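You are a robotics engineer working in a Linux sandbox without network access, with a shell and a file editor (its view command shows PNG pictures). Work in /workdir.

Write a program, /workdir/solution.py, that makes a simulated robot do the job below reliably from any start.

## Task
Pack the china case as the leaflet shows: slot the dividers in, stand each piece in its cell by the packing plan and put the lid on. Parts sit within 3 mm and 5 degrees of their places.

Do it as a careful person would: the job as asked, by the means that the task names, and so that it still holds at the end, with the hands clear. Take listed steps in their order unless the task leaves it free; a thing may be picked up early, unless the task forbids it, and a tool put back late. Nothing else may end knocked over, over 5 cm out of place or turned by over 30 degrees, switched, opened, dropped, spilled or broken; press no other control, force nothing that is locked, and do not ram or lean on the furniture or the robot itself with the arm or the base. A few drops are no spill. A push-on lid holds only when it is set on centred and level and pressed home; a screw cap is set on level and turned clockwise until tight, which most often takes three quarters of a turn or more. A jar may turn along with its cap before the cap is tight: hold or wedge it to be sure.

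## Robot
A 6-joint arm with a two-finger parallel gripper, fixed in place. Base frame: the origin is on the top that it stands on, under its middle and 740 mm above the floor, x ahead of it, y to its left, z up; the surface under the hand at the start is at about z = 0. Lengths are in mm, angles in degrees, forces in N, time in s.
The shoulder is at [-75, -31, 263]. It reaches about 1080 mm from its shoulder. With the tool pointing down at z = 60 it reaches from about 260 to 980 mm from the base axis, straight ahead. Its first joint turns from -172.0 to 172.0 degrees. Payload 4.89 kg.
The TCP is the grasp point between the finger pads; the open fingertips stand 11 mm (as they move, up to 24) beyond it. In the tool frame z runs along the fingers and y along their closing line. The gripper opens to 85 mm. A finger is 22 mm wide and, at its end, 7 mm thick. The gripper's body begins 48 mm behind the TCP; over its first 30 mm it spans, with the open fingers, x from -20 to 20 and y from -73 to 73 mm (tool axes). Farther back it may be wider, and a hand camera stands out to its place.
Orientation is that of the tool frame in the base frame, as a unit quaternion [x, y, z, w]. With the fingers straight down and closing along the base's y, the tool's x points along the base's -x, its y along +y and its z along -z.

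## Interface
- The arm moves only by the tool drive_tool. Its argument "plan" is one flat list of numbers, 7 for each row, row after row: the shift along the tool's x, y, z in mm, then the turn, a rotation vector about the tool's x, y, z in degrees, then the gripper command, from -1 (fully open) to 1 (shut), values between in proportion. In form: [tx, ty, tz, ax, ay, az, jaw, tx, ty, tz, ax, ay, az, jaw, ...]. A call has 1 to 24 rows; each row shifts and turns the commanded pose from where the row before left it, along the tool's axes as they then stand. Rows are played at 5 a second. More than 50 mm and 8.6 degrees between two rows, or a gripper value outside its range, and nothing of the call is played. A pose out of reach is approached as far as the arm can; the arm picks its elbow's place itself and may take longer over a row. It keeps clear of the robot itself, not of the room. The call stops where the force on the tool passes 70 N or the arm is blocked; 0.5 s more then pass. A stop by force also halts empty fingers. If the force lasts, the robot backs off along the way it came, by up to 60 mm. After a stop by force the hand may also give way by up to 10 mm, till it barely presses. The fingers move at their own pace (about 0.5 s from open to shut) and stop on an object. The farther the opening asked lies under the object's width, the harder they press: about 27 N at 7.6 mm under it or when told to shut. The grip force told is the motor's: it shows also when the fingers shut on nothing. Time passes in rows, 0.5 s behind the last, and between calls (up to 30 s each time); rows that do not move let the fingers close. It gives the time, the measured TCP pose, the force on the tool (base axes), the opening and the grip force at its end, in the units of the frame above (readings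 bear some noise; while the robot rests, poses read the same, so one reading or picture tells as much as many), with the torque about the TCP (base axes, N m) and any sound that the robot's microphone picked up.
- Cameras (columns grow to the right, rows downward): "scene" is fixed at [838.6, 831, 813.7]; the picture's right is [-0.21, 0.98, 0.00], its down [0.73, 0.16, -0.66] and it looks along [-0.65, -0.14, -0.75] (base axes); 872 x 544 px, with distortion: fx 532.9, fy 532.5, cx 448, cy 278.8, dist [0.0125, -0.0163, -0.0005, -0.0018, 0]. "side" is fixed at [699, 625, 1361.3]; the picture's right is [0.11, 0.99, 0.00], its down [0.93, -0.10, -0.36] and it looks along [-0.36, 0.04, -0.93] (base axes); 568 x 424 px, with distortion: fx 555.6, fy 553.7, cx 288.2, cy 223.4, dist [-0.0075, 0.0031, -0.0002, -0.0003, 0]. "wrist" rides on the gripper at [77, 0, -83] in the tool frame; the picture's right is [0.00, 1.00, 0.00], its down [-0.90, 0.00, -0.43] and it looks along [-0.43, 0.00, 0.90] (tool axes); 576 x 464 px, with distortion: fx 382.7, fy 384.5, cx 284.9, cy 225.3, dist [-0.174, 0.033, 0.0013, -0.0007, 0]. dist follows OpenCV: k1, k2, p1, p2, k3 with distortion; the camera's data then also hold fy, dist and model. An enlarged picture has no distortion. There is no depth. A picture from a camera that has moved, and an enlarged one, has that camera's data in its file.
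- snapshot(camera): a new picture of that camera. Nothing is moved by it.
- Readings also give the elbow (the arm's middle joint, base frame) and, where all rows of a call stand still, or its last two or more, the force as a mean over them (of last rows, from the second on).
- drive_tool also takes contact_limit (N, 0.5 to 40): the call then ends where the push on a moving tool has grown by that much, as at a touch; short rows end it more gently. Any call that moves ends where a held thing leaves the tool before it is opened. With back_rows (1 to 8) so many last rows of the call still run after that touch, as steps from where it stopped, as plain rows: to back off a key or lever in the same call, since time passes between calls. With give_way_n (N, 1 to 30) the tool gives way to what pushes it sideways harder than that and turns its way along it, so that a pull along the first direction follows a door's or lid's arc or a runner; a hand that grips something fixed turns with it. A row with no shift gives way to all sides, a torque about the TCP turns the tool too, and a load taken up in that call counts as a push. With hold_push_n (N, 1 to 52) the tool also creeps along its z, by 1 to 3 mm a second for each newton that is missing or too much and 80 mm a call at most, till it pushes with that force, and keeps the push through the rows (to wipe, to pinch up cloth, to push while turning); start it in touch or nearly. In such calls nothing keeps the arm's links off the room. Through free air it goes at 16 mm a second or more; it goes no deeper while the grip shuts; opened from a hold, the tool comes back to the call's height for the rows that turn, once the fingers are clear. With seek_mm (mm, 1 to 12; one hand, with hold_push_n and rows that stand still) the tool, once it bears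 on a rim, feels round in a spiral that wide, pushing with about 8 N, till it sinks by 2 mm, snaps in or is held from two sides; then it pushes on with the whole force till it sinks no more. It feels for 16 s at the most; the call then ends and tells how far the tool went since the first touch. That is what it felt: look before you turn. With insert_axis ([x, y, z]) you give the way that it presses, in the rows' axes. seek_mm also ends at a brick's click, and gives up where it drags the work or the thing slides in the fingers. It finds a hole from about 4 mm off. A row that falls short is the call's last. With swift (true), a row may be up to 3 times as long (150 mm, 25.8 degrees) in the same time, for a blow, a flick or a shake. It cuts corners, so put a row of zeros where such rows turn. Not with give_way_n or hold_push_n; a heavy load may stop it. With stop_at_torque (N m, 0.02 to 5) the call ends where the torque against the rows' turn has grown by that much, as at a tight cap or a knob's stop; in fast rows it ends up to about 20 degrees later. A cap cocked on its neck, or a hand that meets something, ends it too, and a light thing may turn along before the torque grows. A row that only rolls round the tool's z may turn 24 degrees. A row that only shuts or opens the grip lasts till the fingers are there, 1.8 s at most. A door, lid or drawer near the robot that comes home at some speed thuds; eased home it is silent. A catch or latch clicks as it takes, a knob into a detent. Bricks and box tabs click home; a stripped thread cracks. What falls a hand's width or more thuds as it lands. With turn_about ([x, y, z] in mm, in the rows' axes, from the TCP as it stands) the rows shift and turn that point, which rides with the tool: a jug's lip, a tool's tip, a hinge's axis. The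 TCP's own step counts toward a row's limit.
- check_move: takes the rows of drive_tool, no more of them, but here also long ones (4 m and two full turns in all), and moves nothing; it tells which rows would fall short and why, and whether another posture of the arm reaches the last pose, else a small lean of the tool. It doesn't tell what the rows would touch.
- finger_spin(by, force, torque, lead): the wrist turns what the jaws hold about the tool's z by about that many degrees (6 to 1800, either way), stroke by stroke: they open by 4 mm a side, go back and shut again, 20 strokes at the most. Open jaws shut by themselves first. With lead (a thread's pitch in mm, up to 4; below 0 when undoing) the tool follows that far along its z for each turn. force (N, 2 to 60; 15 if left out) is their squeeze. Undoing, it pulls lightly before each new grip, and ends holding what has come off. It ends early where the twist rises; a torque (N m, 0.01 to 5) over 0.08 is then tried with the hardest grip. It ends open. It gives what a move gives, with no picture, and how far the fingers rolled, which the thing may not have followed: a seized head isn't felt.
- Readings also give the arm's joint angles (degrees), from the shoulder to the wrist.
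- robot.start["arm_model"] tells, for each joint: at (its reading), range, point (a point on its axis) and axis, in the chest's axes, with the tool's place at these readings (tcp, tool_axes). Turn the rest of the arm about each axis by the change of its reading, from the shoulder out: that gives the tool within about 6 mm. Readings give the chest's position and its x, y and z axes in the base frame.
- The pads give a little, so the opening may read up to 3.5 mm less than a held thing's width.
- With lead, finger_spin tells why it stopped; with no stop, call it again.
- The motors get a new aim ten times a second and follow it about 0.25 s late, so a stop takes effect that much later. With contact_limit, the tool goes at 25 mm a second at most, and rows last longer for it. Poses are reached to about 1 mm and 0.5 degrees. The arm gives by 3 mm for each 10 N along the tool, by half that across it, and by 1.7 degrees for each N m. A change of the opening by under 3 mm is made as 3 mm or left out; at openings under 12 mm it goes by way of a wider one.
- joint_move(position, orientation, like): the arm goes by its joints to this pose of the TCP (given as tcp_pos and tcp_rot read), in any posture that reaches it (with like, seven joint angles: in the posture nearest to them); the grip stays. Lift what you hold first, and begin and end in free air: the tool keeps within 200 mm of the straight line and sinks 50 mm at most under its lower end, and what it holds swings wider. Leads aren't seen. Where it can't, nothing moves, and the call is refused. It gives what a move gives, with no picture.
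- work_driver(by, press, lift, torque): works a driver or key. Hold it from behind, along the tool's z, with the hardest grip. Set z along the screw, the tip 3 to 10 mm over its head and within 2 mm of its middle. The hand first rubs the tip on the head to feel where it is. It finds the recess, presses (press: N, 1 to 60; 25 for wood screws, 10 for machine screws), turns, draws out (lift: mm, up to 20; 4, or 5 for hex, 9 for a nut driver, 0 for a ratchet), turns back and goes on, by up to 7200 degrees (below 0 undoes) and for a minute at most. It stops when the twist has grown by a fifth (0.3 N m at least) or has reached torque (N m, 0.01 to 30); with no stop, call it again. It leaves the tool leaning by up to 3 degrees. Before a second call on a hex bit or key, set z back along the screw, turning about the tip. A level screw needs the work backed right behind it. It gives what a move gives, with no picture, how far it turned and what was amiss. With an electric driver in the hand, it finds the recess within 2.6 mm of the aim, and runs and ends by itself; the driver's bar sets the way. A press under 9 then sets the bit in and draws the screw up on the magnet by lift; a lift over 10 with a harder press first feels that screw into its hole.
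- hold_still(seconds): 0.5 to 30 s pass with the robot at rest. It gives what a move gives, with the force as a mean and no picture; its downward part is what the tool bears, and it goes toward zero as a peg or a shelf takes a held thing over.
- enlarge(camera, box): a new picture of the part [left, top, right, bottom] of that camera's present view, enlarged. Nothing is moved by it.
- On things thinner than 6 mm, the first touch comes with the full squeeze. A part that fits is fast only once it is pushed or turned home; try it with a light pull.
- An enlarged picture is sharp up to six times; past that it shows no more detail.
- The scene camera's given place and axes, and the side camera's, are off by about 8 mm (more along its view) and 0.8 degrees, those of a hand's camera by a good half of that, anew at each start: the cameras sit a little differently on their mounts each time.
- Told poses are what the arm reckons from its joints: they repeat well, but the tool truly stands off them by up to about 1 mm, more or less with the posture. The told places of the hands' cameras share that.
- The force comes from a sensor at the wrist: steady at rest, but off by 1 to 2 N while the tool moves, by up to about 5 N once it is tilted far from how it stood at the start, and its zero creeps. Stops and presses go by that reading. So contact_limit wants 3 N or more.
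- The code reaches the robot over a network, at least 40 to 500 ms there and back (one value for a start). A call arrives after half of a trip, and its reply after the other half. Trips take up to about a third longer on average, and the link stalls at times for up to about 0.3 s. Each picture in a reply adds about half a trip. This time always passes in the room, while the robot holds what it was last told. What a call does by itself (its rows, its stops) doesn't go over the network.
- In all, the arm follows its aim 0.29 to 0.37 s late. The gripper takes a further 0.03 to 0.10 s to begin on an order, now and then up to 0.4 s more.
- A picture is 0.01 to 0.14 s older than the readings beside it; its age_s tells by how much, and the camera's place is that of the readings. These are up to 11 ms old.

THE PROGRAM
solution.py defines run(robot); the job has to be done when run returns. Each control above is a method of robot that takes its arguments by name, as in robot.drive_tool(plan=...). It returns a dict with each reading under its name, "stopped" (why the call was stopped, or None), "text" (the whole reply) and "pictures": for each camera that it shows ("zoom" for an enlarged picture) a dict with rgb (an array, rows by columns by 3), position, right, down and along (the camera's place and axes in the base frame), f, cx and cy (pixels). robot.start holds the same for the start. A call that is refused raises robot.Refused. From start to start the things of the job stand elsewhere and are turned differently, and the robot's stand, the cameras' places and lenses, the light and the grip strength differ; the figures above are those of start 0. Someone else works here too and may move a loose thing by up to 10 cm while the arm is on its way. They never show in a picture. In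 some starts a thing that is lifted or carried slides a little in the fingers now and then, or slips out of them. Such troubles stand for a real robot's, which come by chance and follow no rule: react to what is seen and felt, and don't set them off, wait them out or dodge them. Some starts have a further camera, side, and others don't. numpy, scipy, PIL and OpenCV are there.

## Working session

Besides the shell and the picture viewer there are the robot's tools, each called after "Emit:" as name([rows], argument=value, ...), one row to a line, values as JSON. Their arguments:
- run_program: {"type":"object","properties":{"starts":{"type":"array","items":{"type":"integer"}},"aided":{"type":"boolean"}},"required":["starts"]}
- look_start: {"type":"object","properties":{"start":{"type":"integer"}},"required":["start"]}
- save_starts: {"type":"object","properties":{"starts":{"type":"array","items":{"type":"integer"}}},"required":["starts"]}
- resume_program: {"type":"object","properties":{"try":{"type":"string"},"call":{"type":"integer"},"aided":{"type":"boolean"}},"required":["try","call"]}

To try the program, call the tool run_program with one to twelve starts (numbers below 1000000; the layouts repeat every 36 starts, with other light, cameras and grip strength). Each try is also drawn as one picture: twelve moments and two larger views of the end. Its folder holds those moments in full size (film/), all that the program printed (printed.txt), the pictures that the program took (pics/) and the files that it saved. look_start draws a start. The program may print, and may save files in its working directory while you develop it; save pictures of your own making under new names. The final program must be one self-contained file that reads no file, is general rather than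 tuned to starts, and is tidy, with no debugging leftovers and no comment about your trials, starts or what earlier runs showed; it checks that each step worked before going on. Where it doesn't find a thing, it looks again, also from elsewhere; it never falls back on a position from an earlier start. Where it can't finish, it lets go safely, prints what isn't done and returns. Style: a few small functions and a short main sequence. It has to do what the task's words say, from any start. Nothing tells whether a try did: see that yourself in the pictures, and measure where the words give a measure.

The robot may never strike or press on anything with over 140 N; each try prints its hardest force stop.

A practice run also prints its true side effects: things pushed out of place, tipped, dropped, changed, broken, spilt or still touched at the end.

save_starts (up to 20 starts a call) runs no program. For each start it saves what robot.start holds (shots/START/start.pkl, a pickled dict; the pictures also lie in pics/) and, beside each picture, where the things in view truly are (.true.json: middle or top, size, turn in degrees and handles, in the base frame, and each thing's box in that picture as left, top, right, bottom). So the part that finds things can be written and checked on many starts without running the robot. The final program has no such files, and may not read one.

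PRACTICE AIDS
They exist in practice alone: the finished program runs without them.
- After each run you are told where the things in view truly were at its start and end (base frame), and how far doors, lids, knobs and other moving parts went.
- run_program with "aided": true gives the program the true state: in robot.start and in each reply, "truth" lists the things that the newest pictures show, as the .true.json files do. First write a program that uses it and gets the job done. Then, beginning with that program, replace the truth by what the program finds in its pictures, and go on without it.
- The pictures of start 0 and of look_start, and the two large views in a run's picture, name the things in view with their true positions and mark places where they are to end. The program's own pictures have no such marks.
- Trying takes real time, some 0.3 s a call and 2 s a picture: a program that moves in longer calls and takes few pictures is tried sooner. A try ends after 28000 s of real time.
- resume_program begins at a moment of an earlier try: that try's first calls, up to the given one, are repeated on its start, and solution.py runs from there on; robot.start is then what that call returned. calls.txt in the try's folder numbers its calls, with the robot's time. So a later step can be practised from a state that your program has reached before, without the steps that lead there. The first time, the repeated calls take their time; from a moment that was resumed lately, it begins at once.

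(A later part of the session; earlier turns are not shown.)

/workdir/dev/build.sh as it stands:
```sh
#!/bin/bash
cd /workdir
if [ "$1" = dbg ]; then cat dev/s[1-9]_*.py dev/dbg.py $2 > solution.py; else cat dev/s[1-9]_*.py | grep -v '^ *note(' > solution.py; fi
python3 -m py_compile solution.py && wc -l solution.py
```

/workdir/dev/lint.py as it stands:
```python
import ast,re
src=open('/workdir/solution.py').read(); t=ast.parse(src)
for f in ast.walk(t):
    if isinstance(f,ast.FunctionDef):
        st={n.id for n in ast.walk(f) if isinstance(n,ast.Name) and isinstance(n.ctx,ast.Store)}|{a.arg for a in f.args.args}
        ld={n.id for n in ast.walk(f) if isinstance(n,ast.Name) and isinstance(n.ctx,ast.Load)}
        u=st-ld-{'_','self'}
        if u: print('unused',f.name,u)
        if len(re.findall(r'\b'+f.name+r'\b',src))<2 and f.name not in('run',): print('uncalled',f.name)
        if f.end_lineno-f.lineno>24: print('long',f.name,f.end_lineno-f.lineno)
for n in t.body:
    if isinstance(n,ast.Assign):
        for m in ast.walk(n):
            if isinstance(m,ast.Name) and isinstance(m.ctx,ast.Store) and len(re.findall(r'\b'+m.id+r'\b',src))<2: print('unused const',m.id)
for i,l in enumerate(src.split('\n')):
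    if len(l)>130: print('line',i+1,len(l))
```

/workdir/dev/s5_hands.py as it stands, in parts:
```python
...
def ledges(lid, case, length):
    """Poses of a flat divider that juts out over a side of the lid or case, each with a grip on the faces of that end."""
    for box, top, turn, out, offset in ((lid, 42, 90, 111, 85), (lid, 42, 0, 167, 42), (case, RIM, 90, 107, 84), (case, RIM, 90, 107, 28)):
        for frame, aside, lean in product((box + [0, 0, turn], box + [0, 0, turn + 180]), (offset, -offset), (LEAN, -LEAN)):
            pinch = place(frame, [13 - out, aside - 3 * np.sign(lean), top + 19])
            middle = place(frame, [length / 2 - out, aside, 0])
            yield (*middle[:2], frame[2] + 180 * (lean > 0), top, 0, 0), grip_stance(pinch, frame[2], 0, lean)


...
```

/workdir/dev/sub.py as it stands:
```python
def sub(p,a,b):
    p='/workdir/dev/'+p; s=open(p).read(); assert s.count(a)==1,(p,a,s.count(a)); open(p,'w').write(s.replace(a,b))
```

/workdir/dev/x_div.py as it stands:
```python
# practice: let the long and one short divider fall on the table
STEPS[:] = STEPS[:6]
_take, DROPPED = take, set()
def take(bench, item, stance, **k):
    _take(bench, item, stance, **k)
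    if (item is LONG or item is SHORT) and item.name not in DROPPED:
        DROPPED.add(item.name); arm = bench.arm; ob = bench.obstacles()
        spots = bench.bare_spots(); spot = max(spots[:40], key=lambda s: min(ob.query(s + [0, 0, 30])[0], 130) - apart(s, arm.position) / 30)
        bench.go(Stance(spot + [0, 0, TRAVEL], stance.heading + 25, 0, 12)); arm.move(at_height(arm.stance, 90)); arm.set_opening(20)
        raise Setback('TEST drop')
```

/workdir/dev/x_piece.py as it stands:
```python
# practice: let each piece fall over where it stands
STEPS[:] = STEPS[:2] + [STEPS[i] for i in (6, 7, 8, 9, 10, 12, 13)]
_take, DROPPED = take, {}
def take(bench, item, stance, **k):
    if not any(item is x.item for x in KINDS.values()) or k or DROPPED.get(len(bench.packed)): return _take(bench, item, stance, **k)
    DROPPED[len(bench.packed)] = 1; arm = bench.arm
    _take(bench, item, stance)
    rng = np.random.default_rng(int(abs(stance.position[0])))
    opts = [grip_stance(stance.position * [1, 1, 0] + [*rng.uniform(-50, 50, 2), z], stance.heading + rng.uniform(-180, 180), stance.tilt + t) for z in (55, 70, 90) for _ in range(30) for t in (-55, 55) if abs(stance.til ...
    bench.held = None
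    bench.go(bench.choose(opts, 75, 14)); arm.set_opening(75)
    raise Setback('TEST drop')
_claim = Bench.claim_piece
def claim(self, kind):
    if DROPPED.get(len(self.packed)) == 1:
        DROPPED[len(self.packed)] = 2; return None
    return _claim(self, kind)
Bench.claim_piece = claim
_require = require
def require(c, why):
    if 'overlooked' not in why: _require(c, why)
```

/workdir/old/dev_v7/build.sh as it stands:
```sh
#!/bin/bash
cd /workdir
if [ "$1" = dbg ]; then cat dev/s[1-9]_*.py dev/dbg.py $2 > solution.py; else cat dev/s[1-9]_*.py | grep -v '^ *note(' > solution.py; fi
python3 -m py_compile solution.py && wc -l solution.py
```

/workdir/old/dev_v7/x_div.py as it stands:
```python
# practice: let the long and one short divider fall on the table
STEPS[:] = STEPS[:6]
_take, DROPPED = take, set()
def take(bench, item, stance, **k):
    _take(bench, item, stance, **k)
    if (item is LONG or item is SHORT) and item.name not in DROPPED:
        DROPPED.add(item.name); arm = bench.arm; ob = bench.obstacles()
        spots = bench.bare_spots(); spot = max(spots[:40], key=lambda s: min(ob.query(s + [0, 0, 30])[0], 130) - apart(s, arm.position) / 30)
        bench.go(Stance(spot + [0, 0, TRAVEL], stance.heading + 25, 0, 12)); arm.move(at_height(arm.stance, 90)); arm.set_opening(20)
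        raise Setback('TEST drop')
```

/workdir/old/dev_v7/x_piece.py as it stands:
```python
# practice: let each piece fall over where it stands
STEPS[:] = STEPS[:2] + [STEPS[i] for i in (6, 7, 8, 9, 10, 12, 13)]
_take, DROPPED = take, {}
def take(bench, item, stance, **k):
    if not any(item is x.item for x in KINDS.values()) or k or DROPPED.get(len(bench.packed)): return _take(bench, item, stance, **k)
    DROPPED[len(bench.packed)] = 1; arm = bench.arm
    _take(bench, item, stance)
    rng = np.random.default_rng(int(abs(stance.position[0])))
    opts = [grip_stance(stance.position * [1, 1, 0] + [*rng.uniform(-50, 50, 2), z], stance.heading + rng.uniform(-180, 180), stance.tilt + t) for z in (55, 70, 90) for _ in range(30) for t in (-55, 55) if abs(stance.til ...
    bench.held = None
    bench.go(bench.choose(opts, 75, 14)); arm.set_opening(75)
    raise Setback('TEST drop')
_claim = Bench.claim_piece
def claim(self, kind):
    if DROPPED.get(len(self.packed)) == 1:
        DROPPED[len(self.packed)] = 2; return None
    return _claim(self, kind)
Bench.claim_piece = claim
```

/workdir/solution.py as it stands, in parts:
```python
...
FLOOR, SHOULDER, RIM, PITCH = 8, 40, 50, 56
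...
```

Emit:
run_program(starts=[5119,5122,5126,5127,5128,5129], aided=true)

```text
start 5119: the program ran to its end; ended at 780 s after 527 calls; force stops 0; side effects: none; picture: runs/053_start5119/film.png
truly, at the start (base frame, mm): china case middle [578.0, -140.0, 25.0], turned -45.0 degrees; long divider middle [484.0, 157.0, 26.0], turned -40.0 degrees; short divider middle [383.0, 151.0, 26.0], turned -40.0 degrees; short divider middle [494.0, 57.0, 26.0], turned -40.0 degrees; short divider middle [461.0, 130.0, 26.0], turned -40.0 degrees; egg cup middle [470.0, -215.0, 31.0], turned 22.0 degrees; egg cup middle [647.0, -356.0, 31.0], turned 4.0 degrees; egg cup middle [858.0, -399.0, 31.0], turned -29.0 degrees; egg cup middle [723.0, -131.0, 31.0], turned -33.0 degrees; cordial cup middle [789.0, -261.0, 32.0], turned -15.0 degrees; cordial cup middle [820.0, -136.0, 32.0], turned -175.0 degrees; salt shaker middle [907.0, -242.0, 33.0], turned 135.0 degrees; pepper shaker middle [911.0, -346.0, 33.0], turned 18.0 degrees; china case lid middle [308.0, -17.0, 33.0], turned -66.0 degrees; divider rack middle [461.0, 130.0, 9.0], turned -40.0 degrees
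truly, at the end (base frame, mm): china case middle [579.0, -141.0, 25.0], turned -45.0 degrees; long divider middle [578.0, -141.0, 29.0], turned 135.0 degrees; short divider middle [617.0, -181.0, 29.0], turned -135.0 degrees; short divider middle [578.0, -142.0, 29.0], turned 45.0 degrees; short divider middle [540.0, -102.0, 29.0], turned 45.0 degrees; egg cup middle [470.0, -215.0, 31.0], turned 22.0 degrees; egg cup middle [647.0, -356.0, 31.0], turned 4.0 degrees; egg cup middle [858.0, -399.0, 31.0], turned -29.0 degrees; egg cup middle [723.0, -131.0, 31.0], turned -33.0 degrees; cordial cup middle [789.0, -261.0, 32.0], turned -15.0 degrees; cordial cup middle [820.0, -136.0, 32.0], turned -175.0 degrees; salt shaker middle [907.0, -242.0, 33.0], turned 135.0 degrees; pepper shaker middle [911.0, -346.0, 33.0], turned 18.0 degrees; china case lid middle [308.0, -17.0, 33.0], turned -66.0 degrees; packing plan middle [900.0, -12.0, 113.0], turned -45.0 degrees

start 5122: the program ran to its end; ended at 636 s after 502 calls; force stops 0; side effects: none; picture: runs/053_start5122/film.png
truly, at the start (base frame, mm): china case middle [593.0, -168.0, 25.0], turned -41.0 degrees; long divider middle [484.0, 165.0, 26.0], turned -46.0 degrees; short divider middle [383.0, 169.0, 26.0], turned -46.0 degrees; short divider middle [484.0, 64.0, 26.0], turned -46.0 degrees; short divider middle [459.0, 141.0, 26.0], turned -46.0 degrees; egg cup middle [962.0, -295.0, 31.0], turned 172.0 degrees; egg cup middle [911.0, -444.0, 31.0], turned -41.0 degrees; egg cup middle [819.0, -513.0, 31.0], turned -107.0 degrees; egg cup middle [1054.0, -324.0, 31.0], turned -172.0 degrees; cordial cup middle [685.0, -402.0, 32.0], turned -52.0 degrees; cordial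 cup middle [598.0, -353.0, 32.0], turned 67.0 degrees; salt shaker middle [851.0, -317.0, 33.0], turned 164.0 degrees; pepper shaker middle [428.0, -193.0, 33.0], turned 110.0 degrees; china case lid middle [349.0, -24.0, 33.0], turned -37.0 degrees; divider rack middle [459.0, 141.0, 9.0], turned -46.0 degrees; leaflet middle [737.0, 176.0, 133.0], turned -42.0 degrees
truly, at the end (base frame, mm): china case middle [594.0, -168.0, 25.0], turned -41.0 degrees; long divider middle [594.0, -167.0, 29.0], turned 139.0 degrees; short divider middle [636.0, -204.0, 29.0], turned 49.0 degrees; short divider middle [594.0, -168.0, 29.0], turned -131.0 degrees; short divider middle [551.0, -131.0, 29.0], turned -131.0 degrees; egg cup middle [962.0, -295.0, 31.0], turned 172.0 degrees; egg cup middle [911.0, -444.0, 31.0], turned -41.0 degrees; egg cup middle [819.0, -513.0, 31.0], turned -107.0 degrees; egg cup middle [1054.0, -324.0, 31.0], turned -172.0 degrees; cordial cup middle [685.0, -402.0, 32.0], turned -52.0 degrees; cordial cup middle [598.0, -353.0, 32.0], turned 67.0 degrees; salt shaker middle [851.0, -317.0, 33.0], turned 164.0 degrees; pepper shaker middle [428.0, -193.0, 33.0], turned 110.0 degrees; china case lid middle [349.0, -24.0, 33.0], turned -37.0 degrees; leaflet middle [737.0, 176.0, 133.0], turned -42.0 degrees

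start 5126: the program ran to its end; ended at 887 s after 637 calls; force stops 0; side effects: none; picture: runs/053_start5126/film.png
truly, at the start (base frame, mm): china case middle [604.0, -180.0, 25.0], turned -46.0 degrees; long divider middle [497.0, 162.0, 26.0], turned -22.0 degrees; short divider middle [403.0, 125.0, 26.0], turned -22.0 degrees; short divider middle [539.0, 70.0, 26.0], turned -22.0 degrees; short divider middle [484.0, 130.0, 26.0], turned -22.0 degrees; egg cup middle [789.0, -269.0, 31.0], turned -61.0 degrees; egg cup middle [560.0, -396.0, 31.0], turned 44.0 degrees; egg cup middle [677.0, -499.0, 31.0], turned -31.0 degrees; egg cup middle [706.0, -321.0, 31.0], turned -88.0 degrees; cordial cup middle [759.0, -169.0, 32.0], turned -127.0 degrees; cordial cup middle [893.0, -163.0, 32.0], turned 66.0 degrees; salt shaker middle [748.0, -44.0, 33.0], turned 14.0 degrees; pepper shaker middle [502.0, -247.0, 33.0], turned 152.0 degrees; china case lid middle [306.0, -146.0, 33.0], turned -61.0 degrees; divider rack middle [484.0, 130.0, 9.0], turned -22.0 degrees
truly, at the end (base frame, mm): china case middle [603.0, -181.0, 25.0], turned -46.0 degrees; long divider middle [603.0, -181.0, 29.0], turned 134.0 degrees; short divider middle [643.0, -221.0, 29.0], turned 44.0 degrees; short divider middle [604.0, -181.0, 29.0], turned 44.0 degrees; short divider middle [564.0, -141.0, 29.0], turned 44.0 degrees; egg cup middle [789.0, -269.0, 31.0], turned -61.0 degrees; egg cup middle [560.0, -396.0, 31.0], turned 44.0 degrees; egg cup middle [677.0, -499.0, 31.0], turned -31.0 degrees; egg cup middle [706.0, -321.0, 31.0], turned -88.0 degrees; cordial cup middle [759.0, -169.0, 32.0], turned -127.0 degrees; cordial cup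 middle [893.0, -163.0, 32.0], turned 66.0 degrees; salt shaker middle [748.0, -44.0, 33.0], turned 14.0 degrees; pepper shaker middle [502.0, -247.0, 33.0], turned 152.0 degrees; china case lid middle [306.0, -146.0, 33.0], turned -61.0 degrees

start 5127: the program ran to its end; ended at 720 s after 499 calls; force stops 0; side effects: none; picture: runs/053_start5127/film.png
truly, at the start (base frame, mm): china case middle [616.0, -242.0, 25.0], turned -40.0 degrees; long divider middle [503.0, 134.0, 26.0], turned -37.0 degrees; short divider middle [403.0, 123.0, 26.0], turned -37.0 degrees; short divider middle [519.0, 35.0, 26.0], turned -37.0 degrees; short divider middle [482.0, 107.0, 26.0], turned -37.0 degrees; egg cup middle [966.0, -340.0, 31.0], turned -137.0 degrees; egg cup middle [821.0, -269.0, 31.0], turned -177.0 degrees; egg cup middle [920.0, -272.0, 31.0], turned 57.0 degrees; egg cup middle [838.0, -492.0, 31.0], turned -39.0 degrees; cordial cup middle [892.0, -406.0, 32.0], turned 82.0 degrees; cordial cup middle [608.0, -424.0, 32.0], turned 35.0 degrees; salt shaker middle [753.0, -382.0, 33.0], turned 158.0 degrees; pepper shaker middle [694.0, -446.0, 33.0], turned 20.0 degrees; china case lid middle [301.0, -84.0, 33.0], turned -49.0 degrees
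truly, at the end (base frame, mm): china case middle [615.0, -244.0, 25.0], turned -40.0 degrees; long divider middle [615.0, -244.0, 29.0], turned 140.0 degrees; short divider middle [658.0, -280.0, 29.0], turned -130.0 degrees; short divider middle [615.0, -244.0, 29.0], turned 50.0 degrees; short divider middle [572.0, -208.0, 29.0], turned 50.0 degrees; egg cup middle [966.0, -340.0, 31.0], turned -137.0 degrees; egg cup middle [821.0, -269.0, 31.0], turned -177.0 degrees; egg cup middle [920.0, -272.0, 31.0], turned 57.0 degrees; egg cup middle [838.0, -492.0, 31.0], turned -39.0 degrees; cordial cup middle [892.0, -406.0, 32.0], turned 82.0 degrees; cordial cup middle [608.0, -424.0, 32.0], turned 35.0 degrees; salt shaker middle [753.0, -382.0, 33.0], turned 158.0 degrees; pepper shaker middle [694.0, -446.0, 33.0], turned 20.0 degrees; china case lid middle [301.0, -84.0, 33.0], turned -49.0 degrees; packing plan middle [997.0, -87.0, 113.0], turned -38.0 degrees

start 5128: the program ran to its end; ended at 692 s after 523 calls; force stops 0; side effects: none; picture: runs/053_start5128/film.png
truly, at the start (base frame, mm): china case middle [585.0, -261.0, 25.0], turned -179.0 degrees; long divider middle [854.0, -426.0, 26.0], turned 155.0 degrees; short divider middle [950.0, -393.0, 26.0], turned 155.0 degrees; short divider middle [817.0, -332.0, 26.0], turned 155.0 degrees; short divider middle [869.0, -395.0, 26.0], turned 155.0 degrees; egg cup middle [652.0, -142.0, 31.0], turned 159.0 degrees; egg cup middle [323.0, -311.0, 31.0], turned -99.0 degrees; egg cup middle [188.0, -274.0, 31.0], turned -117.0 degrees; egg cup middle [446.0, -454.0, 31.0], turned 136.0 degrees; cordial cup middle [478.0, -100.0, 32.0], turned -175.0 degrees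; cordial cup middle [250.0, -17.0, 32.0], turned -59.0 degrees; salt shaker middle [251.0, -397.0, 33.0], turned 39.0 degrees; pepper shaker middle [137.0, -371.0, 33.0], turned 164.0 degrees; china case lid middle [901.0, -99.0, 33.0], turned 176.0 degrees; packing plan middle [284.0, -598.0, 113.0], turned 172.0 degrees
truly, at the end (base frame, mm): china case middle [584.0, -257.0, 25.0], turned -179.0 degrees; long divider middle [584.0, -257.0, 29.0], turned -179.0 degrees; short divider middle [584.0, -257.0, 29.0], turned 91.0 degrees; short divider middle [528.0, -257.0, 29.0], turned 91.0 degrees; short divider middle [640.0, -257.0, 29.0], turned 91.0 degrees; egg cup middle [652.0, -142.0, 31.0], turned 159.0 degrees; egg cup middle [323.0, -311.0, 31.0], turned -99.0 degrees; egg cup middle [188.0, -274.0, 31.0], turned -117.0 degrees; egg cup middle [446.0, -454.0, 31.0], turned 136.0 degrees; cordial cup middle [478.0, -100.0, 32.0], turned -175.0 degrees; cordial cup middle [250.0, -17.0, 32.0], turned -59.0 degrees; salt shaker middle [251.0, -397.0, 33.0], turned 39.0 degrees; pepper shaker middle [137.0, -371.0, 33.0], turned 164.0 degrees; china case lid middle [901.0, -99.0, 33.0], turned 176.0 degrees

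start 5129: the program ran to its end; ended at 573 s after 438 calls; force stops 0; side effects: none; picture: runs/053_start5129/film.png
truly, at the start (base frame, mm): china case middle [639.0, -198.0, 25.0], turned -50.0 degrees; long divider middle [456.0, 91.0, 26.0], turned -36.0 degrees; short divider middle [356.0, 78.0, 26.0], turned -36.0 degrees; short divider middle [474.0, -8.0, 26.0], turned -36.0 degrees; short divider middle [435.0, 63.0, 26.0], turned -36.0 degrees; egg cup middle [753.0, -134.0, 31.0], turned 116.0 degrees; egg cup middle [657.0, -498.0, 31.0], turned 2.0 degrees; egg cup middle [782.0, -338.0, 31.0], turned -164.0 degrees; egg cup middle [913.0, -248.0, 31.0], turned 123.0 degrees; cordial cup middle [804.0, -475.0, 32.0], turned -28.0 degrees; cordial cup middle [705.0, -571.0, 32.0], turned 138.0 degrees; salt shaker middle [973.0, -398.0, 33.0], turned -39.0 degrees; pepper shaker middle [486.0, -244.0, 33.0], turned 4.0 degrees; china case lid middle [308.0, -70.0, 33.0], turned 129.0 degrees; divider rack middle [435.0, 63.0, 9.0], turned -36.0 degrees
truly, at the end (base frame, mm): china case middle [639.0, -198.0, 25.0], turned -50.0 degrees; long divider middle [639.0, -198.0, 29.0], turned -50.0 degrees; short divider middle [639.0, -198.0, 29.0], turned 40.0 degrees; short divider middle [675.0, -241.0, 29.0], turned 40.0 degrees; short divider middle [602.0, -156.0, 29.0], turned 40.0 degrees; egg cup middle [753.0, -134.0, 31.0], turned 116.0 degrees; egg cup middle [657.0, -498.0, 31.0], turned 2.0 degrees; egg cup middle [782.0, -338.0, 31.0], turned -164.0 degrees; egg cup middle [913.0, -248.0, 31.0], turned 123.0 degrees; cordial cup middle [804.0, -475.0, 32.0], turned -28.0 degrees; cordial cup middle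 [705.0, -571.0, 32.0], turned 138.0 degrees; salt shaker middle [973.0, -398.0, 33.0], turned -39.0 degrees; pepper shaker middle [486.0, -244.0, 33.0], turned 4.0 degrees; china case lid middle [308.0, -70.0, 33.0], turned 129.0 degrees; packing plan middle [1019.0, -161.0, 113.0], turned -44.0 degrees; leaflet middle [695.0, 146.0, 133.0], turned -46.0 degrees
```

```bash
cd /workdir && python3 dev/ver.py 053 8 | cut -c1-330; grep -c -E "leant|blocked" runs/053*/log.txt | tr '\n' ' '; grep -h -B1 '^# placed' runs/053*/log.txt | grep -v '^--' | grep -v placed | sed 's/.*contact=3 //' | cut -c1-30 | tr '\n' ';'
cat dev/x_div.py > dev/x_ledge.py; cat >> dev/x_ledge.py <<'EOF'
_ledges = ledges
def ledges(*a): return list(_ledges(*a))[16:]
EOF
dev/build.sh dbg dev/x_ledge.py
```

```text
5119 n8+4 piece 302.1 div 1.6 lid 298.0 z33 tilt 0 | 90: drop; 246: drop; 302:short divider SLIP
5122 n8+4 piece 397.4 div 1.0 lid 284.2 z33 tilt 0 | 82: drop; 232: drop; 290:arm was stopped on its way, or lost its load
5126 n8+4 piece 240.8 div 1.1 lid 299.1 z33 tilt 0 | 82: drop; 233: drop; 294:fingers missed the short divider; 381:short divider does not go into its slots; 464:short divider SLIP
5127 n8+4 piece 276.0 div 0.1 lid 352.4 z33 tilt 0 | 82: drop; 155:thing is in the way at the long divider; 282: drop
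5128 n8+4 piece 373.2 div 1.0 lid 354.2 z33 tilt 0 | 84: drop; 239: drop; 300:short divider SLIP
5129 n8+4 piece 300.8 div 1.3 lid 354.9 z33 tilt 0 | 81: drop; 227: drop
runs/053_start5119/log.txt:0 runs/053_start5122/log.txt:0 runs/053_start5126/log.txt:0 runs/053_start5127/log.txt:0 runs/053_start5128/log.txt:0 runs/053_start5129/log.txt:0 [344.1 -94.6  64.2] h-156.5 F ;[554.7 -46.2  72.1] h-135.2 F ;[ 534.2 -108.6   72.8] h-131.1;[ 498.8 -150.9   72.8] h-130.6;[ 348.6 -219.8   64.6] h-151.1;[ 299.9 -246.4   64.5] h-150.8;[ 355.5 -149.    64.6] h-139.3;[ 287.4 -208.6   64.3] h-138.8;[ 398.3 -111.6   64.3] h-139.0;[850.3 -54.1  64.1] h175.6 F [;[794.1 -49.3  65. ] h-4.2 F [-;[ 363.6 -136.3   65. ] h-140.5;[ 321.3 -170.8   64.6] h-140.6;1526 solution.py
```

Emit:
run_program(starts=[5130,5131,5132,5133], aided=true)

```text
start 5130: the program ran to its end; ended at 549 s after 443 calls; force stops 0; side effects: none; picture: runs/054_start5130/film.png
truly, at the start (base frame, mm): china case middle [629.0, -244.0, 25.0], turned -69.0 degrees; long divider middle [531.0, 112.0, 26.0], turned -45.0 degrees; short divider middle [430.0, 114.0, 26.0], turned -45.0 degrees; short divider middle [532.0, 10.0, 26.0], turned -45.0 degrees; short divider middle [506.0, 87.0, 26.0], turned -45.0 degrees; egg cup middle [895.0, -433.0, 31.0], turned 25.0 degrees; egg cup middle [518.0, -425.0, 31.0], turned -28.0 degrees; egg cup middle [803.0, -582.0, 31.0], turned 20.0 degrees; egg cup middle [897.0, -339.0, 31.0], turned -50.0 degrees; cordial cup middle [996.0, -361.0, 32.0], turned 155.0 degrees; cordial cup middle [745.0, -433.0, 32.0], turned -35.0 degrees; salt shaker middle [849.0, -222.0, 33.0], turned -39.0 degrees; pepper shaker middle [808.0, -328.0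, 33.0], turned 93.0 degrees; china case lid middle [307.0, -142.0, 33.0], turned -19.0 degrees; divider rack middle [506.0, 87.0, 9.0], turned -45.0 degrees; leaflet middle [716.0, 133.0, 133.0], turned -47.0 degrees
truly, at the end (base frame, mm): china case middle [630.0, -245.0, 25.0], turned -69.0 degrees; long divider middle [630.0, -245.0, 29.0], turned -69.0 degrees; short divider middle [649.0, -298.0, 29.0], turned 21.0 degrees; short divider middle [630.0, -245.0, 29.0], turned 21.0 degrees; short divider middle [610.0, -192.0, 29.0], turned 21.0 degrees; egg cup middle [895.0, -433.0, 31.0], turned 25.0 degrees; egg cup middle [518.0, -425.0, 31.0], turned -28.0 degrees; egg cup middle [803.0, -582.0, 31.0], turned 20.0 degrees; egg cup middle [897.0, -339.0, 31.0], turned -50.0 degrees; cordial cup middle [996.0, -361.0, 32.0], turned 155.0 degrees; cordial cup middle [745.0, -433.0, 32.0], turned -35.0 degrees; salt shaker middle [849.0, -222.0, 33.0], turned -39.0 degrees; pepper shaker middle [808.0, -328.0, 33.0], turned 93.0 degrees; china case lid middle [307.0, -142.0, 33.0], turned -19.0 degrees; packing plan middle [1014.0, -175.0, 113.0], turned -55.0 degrees

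start 5131: the program ran to its end; ended at 921 s after 582 calls; force stops 0; side effects: none; picture: runs/054_start5131/film.png
truly, at the start (base frame, mm): china case middle [647.0, -148.0, 25.0], turned -55.0 degrees; long divider middle [458.0, 149.0, 26.0], turned -52.0 degrees; short divider middle [357.0, 163.0, 26.0], turned -52.0 degrees; short divider middle [447.0, 48.0, 26.0], turned -52.0 degrees; short divider middle [430.0, 127.0, 26.0], turned -52.0 degrees; egg cup middle [690.0, 15.0, 31.0], turned 52.0 degrees; egg cup middle [830.0, -493.0, 31.0], turned -141.0 degrees; egg cup middle [872.0, -143.0, 31.0], turned -109.0 degrees; egg cup middle [705.0, -444.0, 31.0], turned 153.0 degrees; cordial cup middle [928.0, -233.0, 32.0], turned 110.0 degrees; cordial cup middle [554.0, -379.0, 32.0], turned -158.0 degrees; salt shaker middle [851.0, -366.0, 33.0], turned 169.0 degrees; pepper shaker middle [920.0, -325.0, 33.0], turned 66.0 degrees; china case lid middle [291.0, -37.0, 33.0], turned -63.0 degrees
truly, at the end (base frame, mm): china case middle [648.0, -148.0, 25.0], turned -54.0 degrees; long divider middle [648.0, -148.0, 29.0], turned -54.0 degrees; short divider middle [681.0, -193.0, 29.0], turned 36.0 degrees; short divider middle [615.0, -103.0, 29.0], turned 36.0 degrees; short divider middle [648.0, -148.0, 29.0], turned 35.0 degrees; egg cup middle [690.0, 15.0, 31.0], turned 52.0 degrees; egg cup middle [830.0, -493.0, 31.0], turned -141.0 degrees; egg cup middle [872.0, -143.0, 31.0], turned -109.0 degrees; egg cup middle [705.0, -444.0, 31.0], turned 153.0 degrees; cordial cup middle [928.0, -233.0, 32.0], turned 110.0 degrees; cordial cup middle [554.0, -379.0, 32.0], turned -158.0 degrees; salt shaker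 middle [851.0, -366.0, 33.0], turned 169.0 degrees; pepper shaker middle [920.0, -325.0, 33.0], turned 66.0 degrees; china case lid middle [291.0, -37.0, 33.0], turned -63.0 degrees; packing plan middle [1028.0, -104.0, 113.0], turned -46.0 degrees; leaflet middle [754.0, 173.0, 133.0], turned -45.0 degrees

start 5132: the program ran to its end; ended at 567 s after 453 calls; force stops 0; side effects: none; picture: runs/054_start5132/film.png
truly, at the start (base frame, mm): china case middle [548.0, -203.0, 25.0], turned 22.0 degrees; long divider middle [498.0, 125.0, 26.0], turned -44.0 degrees; short divider middle [396.0, 126.0, 26.0], turned -44.0 degrees; short divider middle [501.0, 24.0, 26.0], turned -44.0 degrees; short divider middle [473.0, 100.0, 26.0], turned -44.0 degrees; egg cup middle [827.0, -471.0, 31.0], turned 48.0 degrees; egg cup middle [931.0, -376.0, 31.0], turned 20.0 degrees; egg cup middle [689.0, -354.0, 31.0], turned -7.0 degrees; egg cup middle [811.0, -98.0, 31.0], turned -11.0 degrees; cordial cup middle [745.0, -218.0, 32.0], turned -123.0 degrees; cordial cup middle [577.0, -475.0, 32.0], turned -76.0 degrees; salt shaker middle [820.0, -296.0, 33.0], turned 4.0 degrees; pepper shaker middle [778.0, -539.0, 33.0], turned -115.0 degrees; china case lid middle [290.0, -50.0, 33.0], turned -60.0 degrees; divider rack middle [473.0, 100.0, 9.0], turned -44.0 degrees; leaflet middle [735.0, 185.0, 133.0], turned -45.0 degrees
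truly, at the end (base frame, mm): china case middle [547.0, -203.0, 25.0], turned 22.0 degrees; long divider middle [547.0, -204.0, 29.0], turned 22.0 degrees; short divider middle [599.0, -183.0, 29.0], turned -68.0 degrees; short divider middle [547.0, -203.0, 29.0], turned -68.0 degrees; short divider middle [495.0, -224.0, 29.0], turned -68.0 degrees; egg cup middle [827.0, -471.0, 31.0], turned 48.0 degrees; egg cup middle [931.0, -376.0, 31.0], turned 20.0 degrees; egg cup middle [689.0, -354.0, 31.0], turned -7.0 degrees; egg cup middle [811.0, -98.0, 31.0], turned -11.0 degrees; cordial cup middle [745.0, -218.0, 32.0], turned -123.0 degrees; cordial cup middle [577.0, -475.0, 32.0], turned -76.0 degrees; salt shaker middle [820.0, -296.0, 33.0], turned 4.0 degrees; pepper shaker middle [778.0, -539.0, 33.0], turned -115.0 degrees; china case lid middle [290.0, -50.0, 33.0], turned -60.0 degrees; divider rack middle [473.0, 100.0, 9.0], turned -44.0 degrees; leaflet middle [735.0, 185.0, 133.0], turned -45.0 degrees

start 5133: the program ran to its end; ended at 590 s after 442 calls; force stops 0; side effects: none; picture: runs/054_start5133/film.png
truly, at the start (base frame, mm): china case middle [514.0, -196.0, 25.0], turned -34.0 degrees; long divider middle [510.0, 113.0, 26.0], turned -53.0 degrees; short divider middle [410.0, 129.0, 26.0], turned -53.0 degrees; short divider middle [499.0, 13.0, 26.0], turned -53.0 degrees; short divider middle [482.0, 92.0, 26.0], turned -53.0 degrees; egg cup middle [501.0, -381.0, 31.0], turned 157.0 degrees; egg cup middle [849.0, -423.0, 31.0], turned 18.0 degrees; egg cup middle [813.0, -170.0, 31.0], turned 163.0 degrees; egg cup middle [741.0, -379.0, 31.0], turned -96.0 degrees; cordial cup middle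 [810.0, -330.0, 32.0], turned 140.0 degrees; cordial cup middle [700.0, -275.0, 32.0], turned 56.0 degrees; salt shaker middle [761.0, -238.0, 33.0], turned -166.0 degrees; pepper shaker middle [743.0, -126.0, 33.0], turned -147.0 degrees; china case lid middle [264.0, -98.0, 33.0], turned 30.0 degrees
truly, at the end (base frame, mm): china case middle [511.0, -196.0, 25.0], turned -34.0 degrees; long divider middle [511.0, -196.0, 29.0], turned 146.0 degrees; short divider middle [557.0, -227.0, 29.0], turned -124.0 degrees; short divider middle [511.0, -197.0, 29.0], turned -124.0 degrees; short divider middle [464.0, -165.0, 29.0], turned -124.0 degrees; egg cup middle [501.0, -381.0, 31.0], turned 157.0 degrees; egg cup middle [849.0, -423.0, 31.0], turned 18.0 degrees; egg cup middle [813.0, -170.0, 31.0], turned 163.0 degrees; egg cup middle [741.0, -379.0, 31.0], turned -96.0 degrees; cordial cup middle [810.0, -330.0, 32.0], turned 140.0 degrees; cordial cup middle [700.0, -275.0, 32.0], turned 56.0 degrees; salt shaker middle [761.0, -238.0, 33.0], turned -166.0 degrees; pepper shaker middle [743.0, -126.0, 33.0], turned -147.0 degrees; china case lid middle [264.0, -98.0, 33.0], turned 30.0 degrees
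```

```bash
cd /workdir; python3 dev/ver.py 054 8 | cut -c1-330; grep -c -E "leant|blocked" runs/054*/log.txt | tr '\n' ' '; mkdir -p old/dev_v10 && cp dev/s[1-9]_*.py old/dev_v10/; dev/build.sh dbg dev/x_piece.py
```

```text
5130 n8+4 piece 313.4 div 1.3 lid 339.0 z33 tilt 0 | 81: drop; 230: drop
5131 n8+4 piece 303.3 div 0.3 lid 373.9 z33 tilt 0 | 89: drop; 165:fingers missed the long divider; 229:fingers missed the long divider; 370: drop
5132 n8+4 piece 370.1 div 1.0 lid 299.1 z33 tilt 0 | 89: drop; 239: drop
5133 n8+4 piece 324.3 div 1.0 lid 265.7 z33 tilt 0 | 85: drop; 233: drop
runs/054_start5130/log.txt:0 runs/054_start5131/log.txt:0 runs/054_start5132/log.txt:0 runs/054_start5133/log.txt:0 1535 solution.py
```

Emit:
run_program(starts=[5134,5135,5136], aided=true)

```text
start 5134: the program ran to its end; ended at 922 s after 788 calls; force stops 0; side effects: none; picture: runs/055_start5134/film.png
truly, at the start (base frame, mm): china case middle [691.0, 165.0, 25.0], turned -46.0 degrees; long divider middle [929.0, 245.0, 26.0], turned -148.0 degrees; short divider middle [955.0, 343.0, 26.0], turned -148.0 degrees; short divider middle [830.0, 267.0, 26.0], turned -148.0 degrees; short divider middle [911.0, 275.0, 26.0], turned -148.0 degrees; egg cup middle [420.0, 38.0, 31.0], turned -50.0 degrees; egg cup middle [423.0, -299.0, 31.0], turned -105.0 degrees; egg cup middle [229.0, -64.0, 31.0], turned -80.0 degrees; egg cup middle [330.0, 68.0, 31.0], turned 75.0 degrees; cordial cup middle [499.0, -59.0, 32.0], turned -91.0 degrees; cordial cup middle [552.0, 112.0, 32.0], turned 47.0 degrees; salt shaker middle [272.0, -158.0, 33.0], turned -37.0 degrees; pepper shaker middle [589.0, 24.0, 33.0], turned -45.0 degrees; china case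 lid middle [768.0, 462.0, 33.0], turned -161.0 degrees; divider rack middle [911.0, 275.0, 9.0], turned -148.0 degrees
truly, at the end (base frame, mm): china case middle [691.0, 165.0, 25.0], turned -46.0 degrees; long divider middle [929.0, 245.0, 26.0], turned -148.0 degrees; short divider middle [955.0, 343.0, 26.0], turned -148.0 degrees; short divider middle [830.0, 267.0, 26.0], turned -148.0 degrees; short divider middle [911.0, 275.0, 26.0], turned -148.0 degrees; egg cup middle [653.0, 244.0, 39.0], turned -1.0 degrees; egg cup middle [770.0, 123.0, 39.0], turned -147.0 degrees; egg cup middle [651.0, 165.0, 39.0], turned 89.0 degrees; egg cup middle [731.0, 162.0, 39.0], turned -56.0 degrees; cordial cup middle [612.0, 206.0, 40.0], turned -131.0 degrees; cordial cup middle [690.0, 125.0, 40.0], turned -91.0 degrees; salt shaker middle [272.0, -158.0, 33.0], turned -37.0 degrees; pepper shaker middle [692.0, 204.0, 41.0], turned -171.0 degrees; china case lid middle [768.0, 462.0, 33.0], turned -161.0 degrees; packing plan middle [647.0, -137.0, 113.0], turned -141.0 degrees; leaflet middle [987.0, 62.0, 133.0], turned -135.0 degrees

start 5135: the program ran to its end; ended at 1124 s after 871 calls; force stops 0; side effects: none; picture: runs/055_start5135/film.png
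truly, at the start (base frame, mm): china case middle [548.0, -309.0, 25.0], turned 107.0 degrees; long divider middle [567.0, 49.0, 26.0], turned -48.0 degrees; short divider middle [466.0, 57.0, 26.0], turned -48.0 degrees; short divider middle [563.0, -52.0, 26.0], turned -48.0 degrees; short divider middle [541.0, 26.0, 26.0], turned -48.0 degrees; egg cup middle [746.0, -264.0, 31.0], turned -2.0 degrees; egg cup middle [883.0, -301.0, 31.0], turned -52.0 degrees; egg cup middle [988.0, -428.0, 31.0], turned 28.0 degrees; egg cup middle [859.0, -405.0, 31.0], turned 63.0 degrees; cordial cup middle [698.0, -493.0, 32.0], turned -79.0 degrees; cordial cup middle [822.0, -545.0, 32.0], turned -118.0 degrees; salt shaker middle [797.0, -353.0, 33.0], turned 104.0 degrees; pepper shaker middle [704.0, -149.0, 33.0], turned -171.0 degrees; china case lid middle [385.0, -52.0, 33.0], turned -41.0 degrees; divider rack middle [541.0, 26.0, 9.0], turned -48.0 degrees; leaflet middle [710.0, 106.0, 133.0], turned -47.0 degrees
truly, at the end (base frame, mm): china case middle [549.0, -309.0, 25.0], turned 108.0 degrees; long divider middle [567.0, 49.0, 26.0], turned -48.0 degrees; short divider middle [466.0, 57.0, 26.0], turned -48.0 degrees; short divider middle [563.0, -52.0, 26.0], turned -48.0 degrees; short divider middle [541.0, 26.0, 26.0], turned -48.0 degrees; egg cup middle [496.0, -237.0, 39.0], turned 45.0 degrees; egg cup middle [547.0, -397.0, 39.0], turned -152.0 degrees; egg cup middle [514.0, -291.0, 39.0], turned 153.0 degrees; egg cup middle [585.0, -327.0, 39.0], turned -82.0 degrees; cordial cup middle [568.0, -273.0, 40.0], turned -27.0 degrees; cordial cup middle [601.0, -379.0, 40.0], turned -27.0 degrees; salt shaker middle [797.0, -353.0, 33.0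], turned 104.0 degrees; pepper shaker middle [532.0, -343.0, 41.0], turned -140.0 degrees; china case lid middle [385.0, -52.0, 33.0], turned -41.0 degrees

start 5136: the program ran to its end; ended at 793 s after 676 calls; force stops 0; side effects: none; picture: runs/055_start5136/film.png
truly, at the start (base frame, mm): china case middle [589.0, -172.0, 25.0], turned -46.0 degrees; long divider middle [497.0, 165.0, 26.0], turned -48.0 degrees; short divider middle [396.0, 172.0, 26.0], turned -48.0 degrees; short divider middle [494.0, 64.0, 26.0], turned -48.0 degrees; short divider middle [471.0, 141.0, 26.0], turned -48.0 degrees; egg cup middle [632.0, 9.0, 31.0], turned 64.0 degrees; egg cup middle [798.0, -506.0, 31.0], turned -51.0 degrees; egg cup middle [771.0, -383.0, 31.0], turned -125.0 degrees; egg cup middle [656.0, -426.0, 31.0], turned 57.0 degrees; cordial cup middle [757.0, -124.0, 32.0], turned -98.0 degrees; cordial cup middle [890.0, -220.0, 32.0], turned -122.0 degrees; salt shaker middle [808.0, -272.0, 33.0], turned 129.0 degrees; pepper shaker middle [567.0, -324.0, 33.0], turned -98.0 degrees; china case lid middle [347.0, 29.0, 33.0], turned -43.0 degrees; leaflet middle [716.0, 197.0, 133.0], turned -47.0 degrees; divider rack middle [471.0, 141.0, 9.0], turned -48.0 degrees
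truly, at the end (base frame, mm): china case middle [589.0, -172.0, 25.0], turned -46.0 degrees; long divider middle [497.0, 165.0, 26.0], turned -48.0 degrees; short divider middle [396.0, 172.0, 26.0], turned -48.0 degrees; short divider middle [494.0, 64.0, 26.0], turned -48.0 degrees; short divider middle [471.0, 141.0, 26.0], turned -48.0 degrees; egg cup middle [668.0, -212.0, 39.0], turned -36.0 degrees; egg cup middle [551.0, -93.0, 39.0], turned -1.0 degrees; egg cup middle [630.0, -172.0, 39.0], turned -54.0 degrees; egg cup middle [550.0, -171.0, 39.0], turned 18.0 degrees; cordial cup middle [588.0, -212.0, 40.0], turned -78.0 degrees; cordial cup middle [511.0, -131.0, 40.0], turned -54.0 degrees; salt shaker middle [808.0, -272.0, 33.0], turned 129.0 degrees; pepper shaker middle [590.0, -131.0, 41.0], turned 135.0 degrees; china case lid middle [347.0, 29.0, 33.0], turned -43.0 degrees
```

```bash
cd /workdir && python3 dev/ver.py 055 12 | sed 's/[0-9]*: drop; //g' | cut -c1-300; grep -c -E "leant|blocked" runs/055*/log.txt | tr '\n' ' '; python3 - <<'EOF'
exec(open('/workdir/dev/sub.py').read())
sub('s5_hands.py', '''    for box, top, turn, out, offset in ((lid, 42, 90, 111, 85), (lid, 42, 0, 167, 42), (case, RIM, 90, 107, 84), (case, RIM, 90, 107, 28)):
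''', '''    sides = (lid, 42, 90, 111, 85), (lid, 42, 0, 167, 42), (case, RIM, 90, 107, 84), (case, RIM, 90, 107, 28)
    for box, top, turn, out, offset in sides:
''')
EOF
dev/build.sh; python3 dev/lint.py; grep -n -i -E "note\(|truth|trial|debug|pickle|open\(|start [0-9]|run [0-9]" solution.py; awk '{ if (length>m) m=length } END {print m}' solution.py; cp solution.py old/solution_v10_clean.py; cp dev/s[1-9]_*.py old/dev_v10/; python3 -c "print([(n,n%36) for n in range(8282,8282+36,3)])"
```

```text
5134 n8+4 piece 498.4 div 316.6 lid 306.8 z33 tilt 0 | 330:arm finds no way; 549:thing is in the way at the cordial cup; 570:fingers missed the cordial cup; 720: drop
5135 n8+4 piece 197.3 div 322.6 lid 304.9 z33 tilt 0 | 549:pepper shaker finds no floor; 805: drop
5136 n8+4 piece 152.4 div 343.6 lid 314.6 z33 tilt 0 | 229:blue egg cup is no longer there; 608: drop
runs/055_start5134/log.txt:0 runs/055_start5135/log.txt:0 runs/055_start5136/log.txt:0 1441 solution.py
long fit 29
long rack_again 25
130
[(8282, 2), (8285, 5), (8288, 8), (8291, 11), (8294, 14), (8297, 17), (8300, 20), (8303, 23), (8306, 26), (8309, 29), (8312, 32), (8315, 35)]
```

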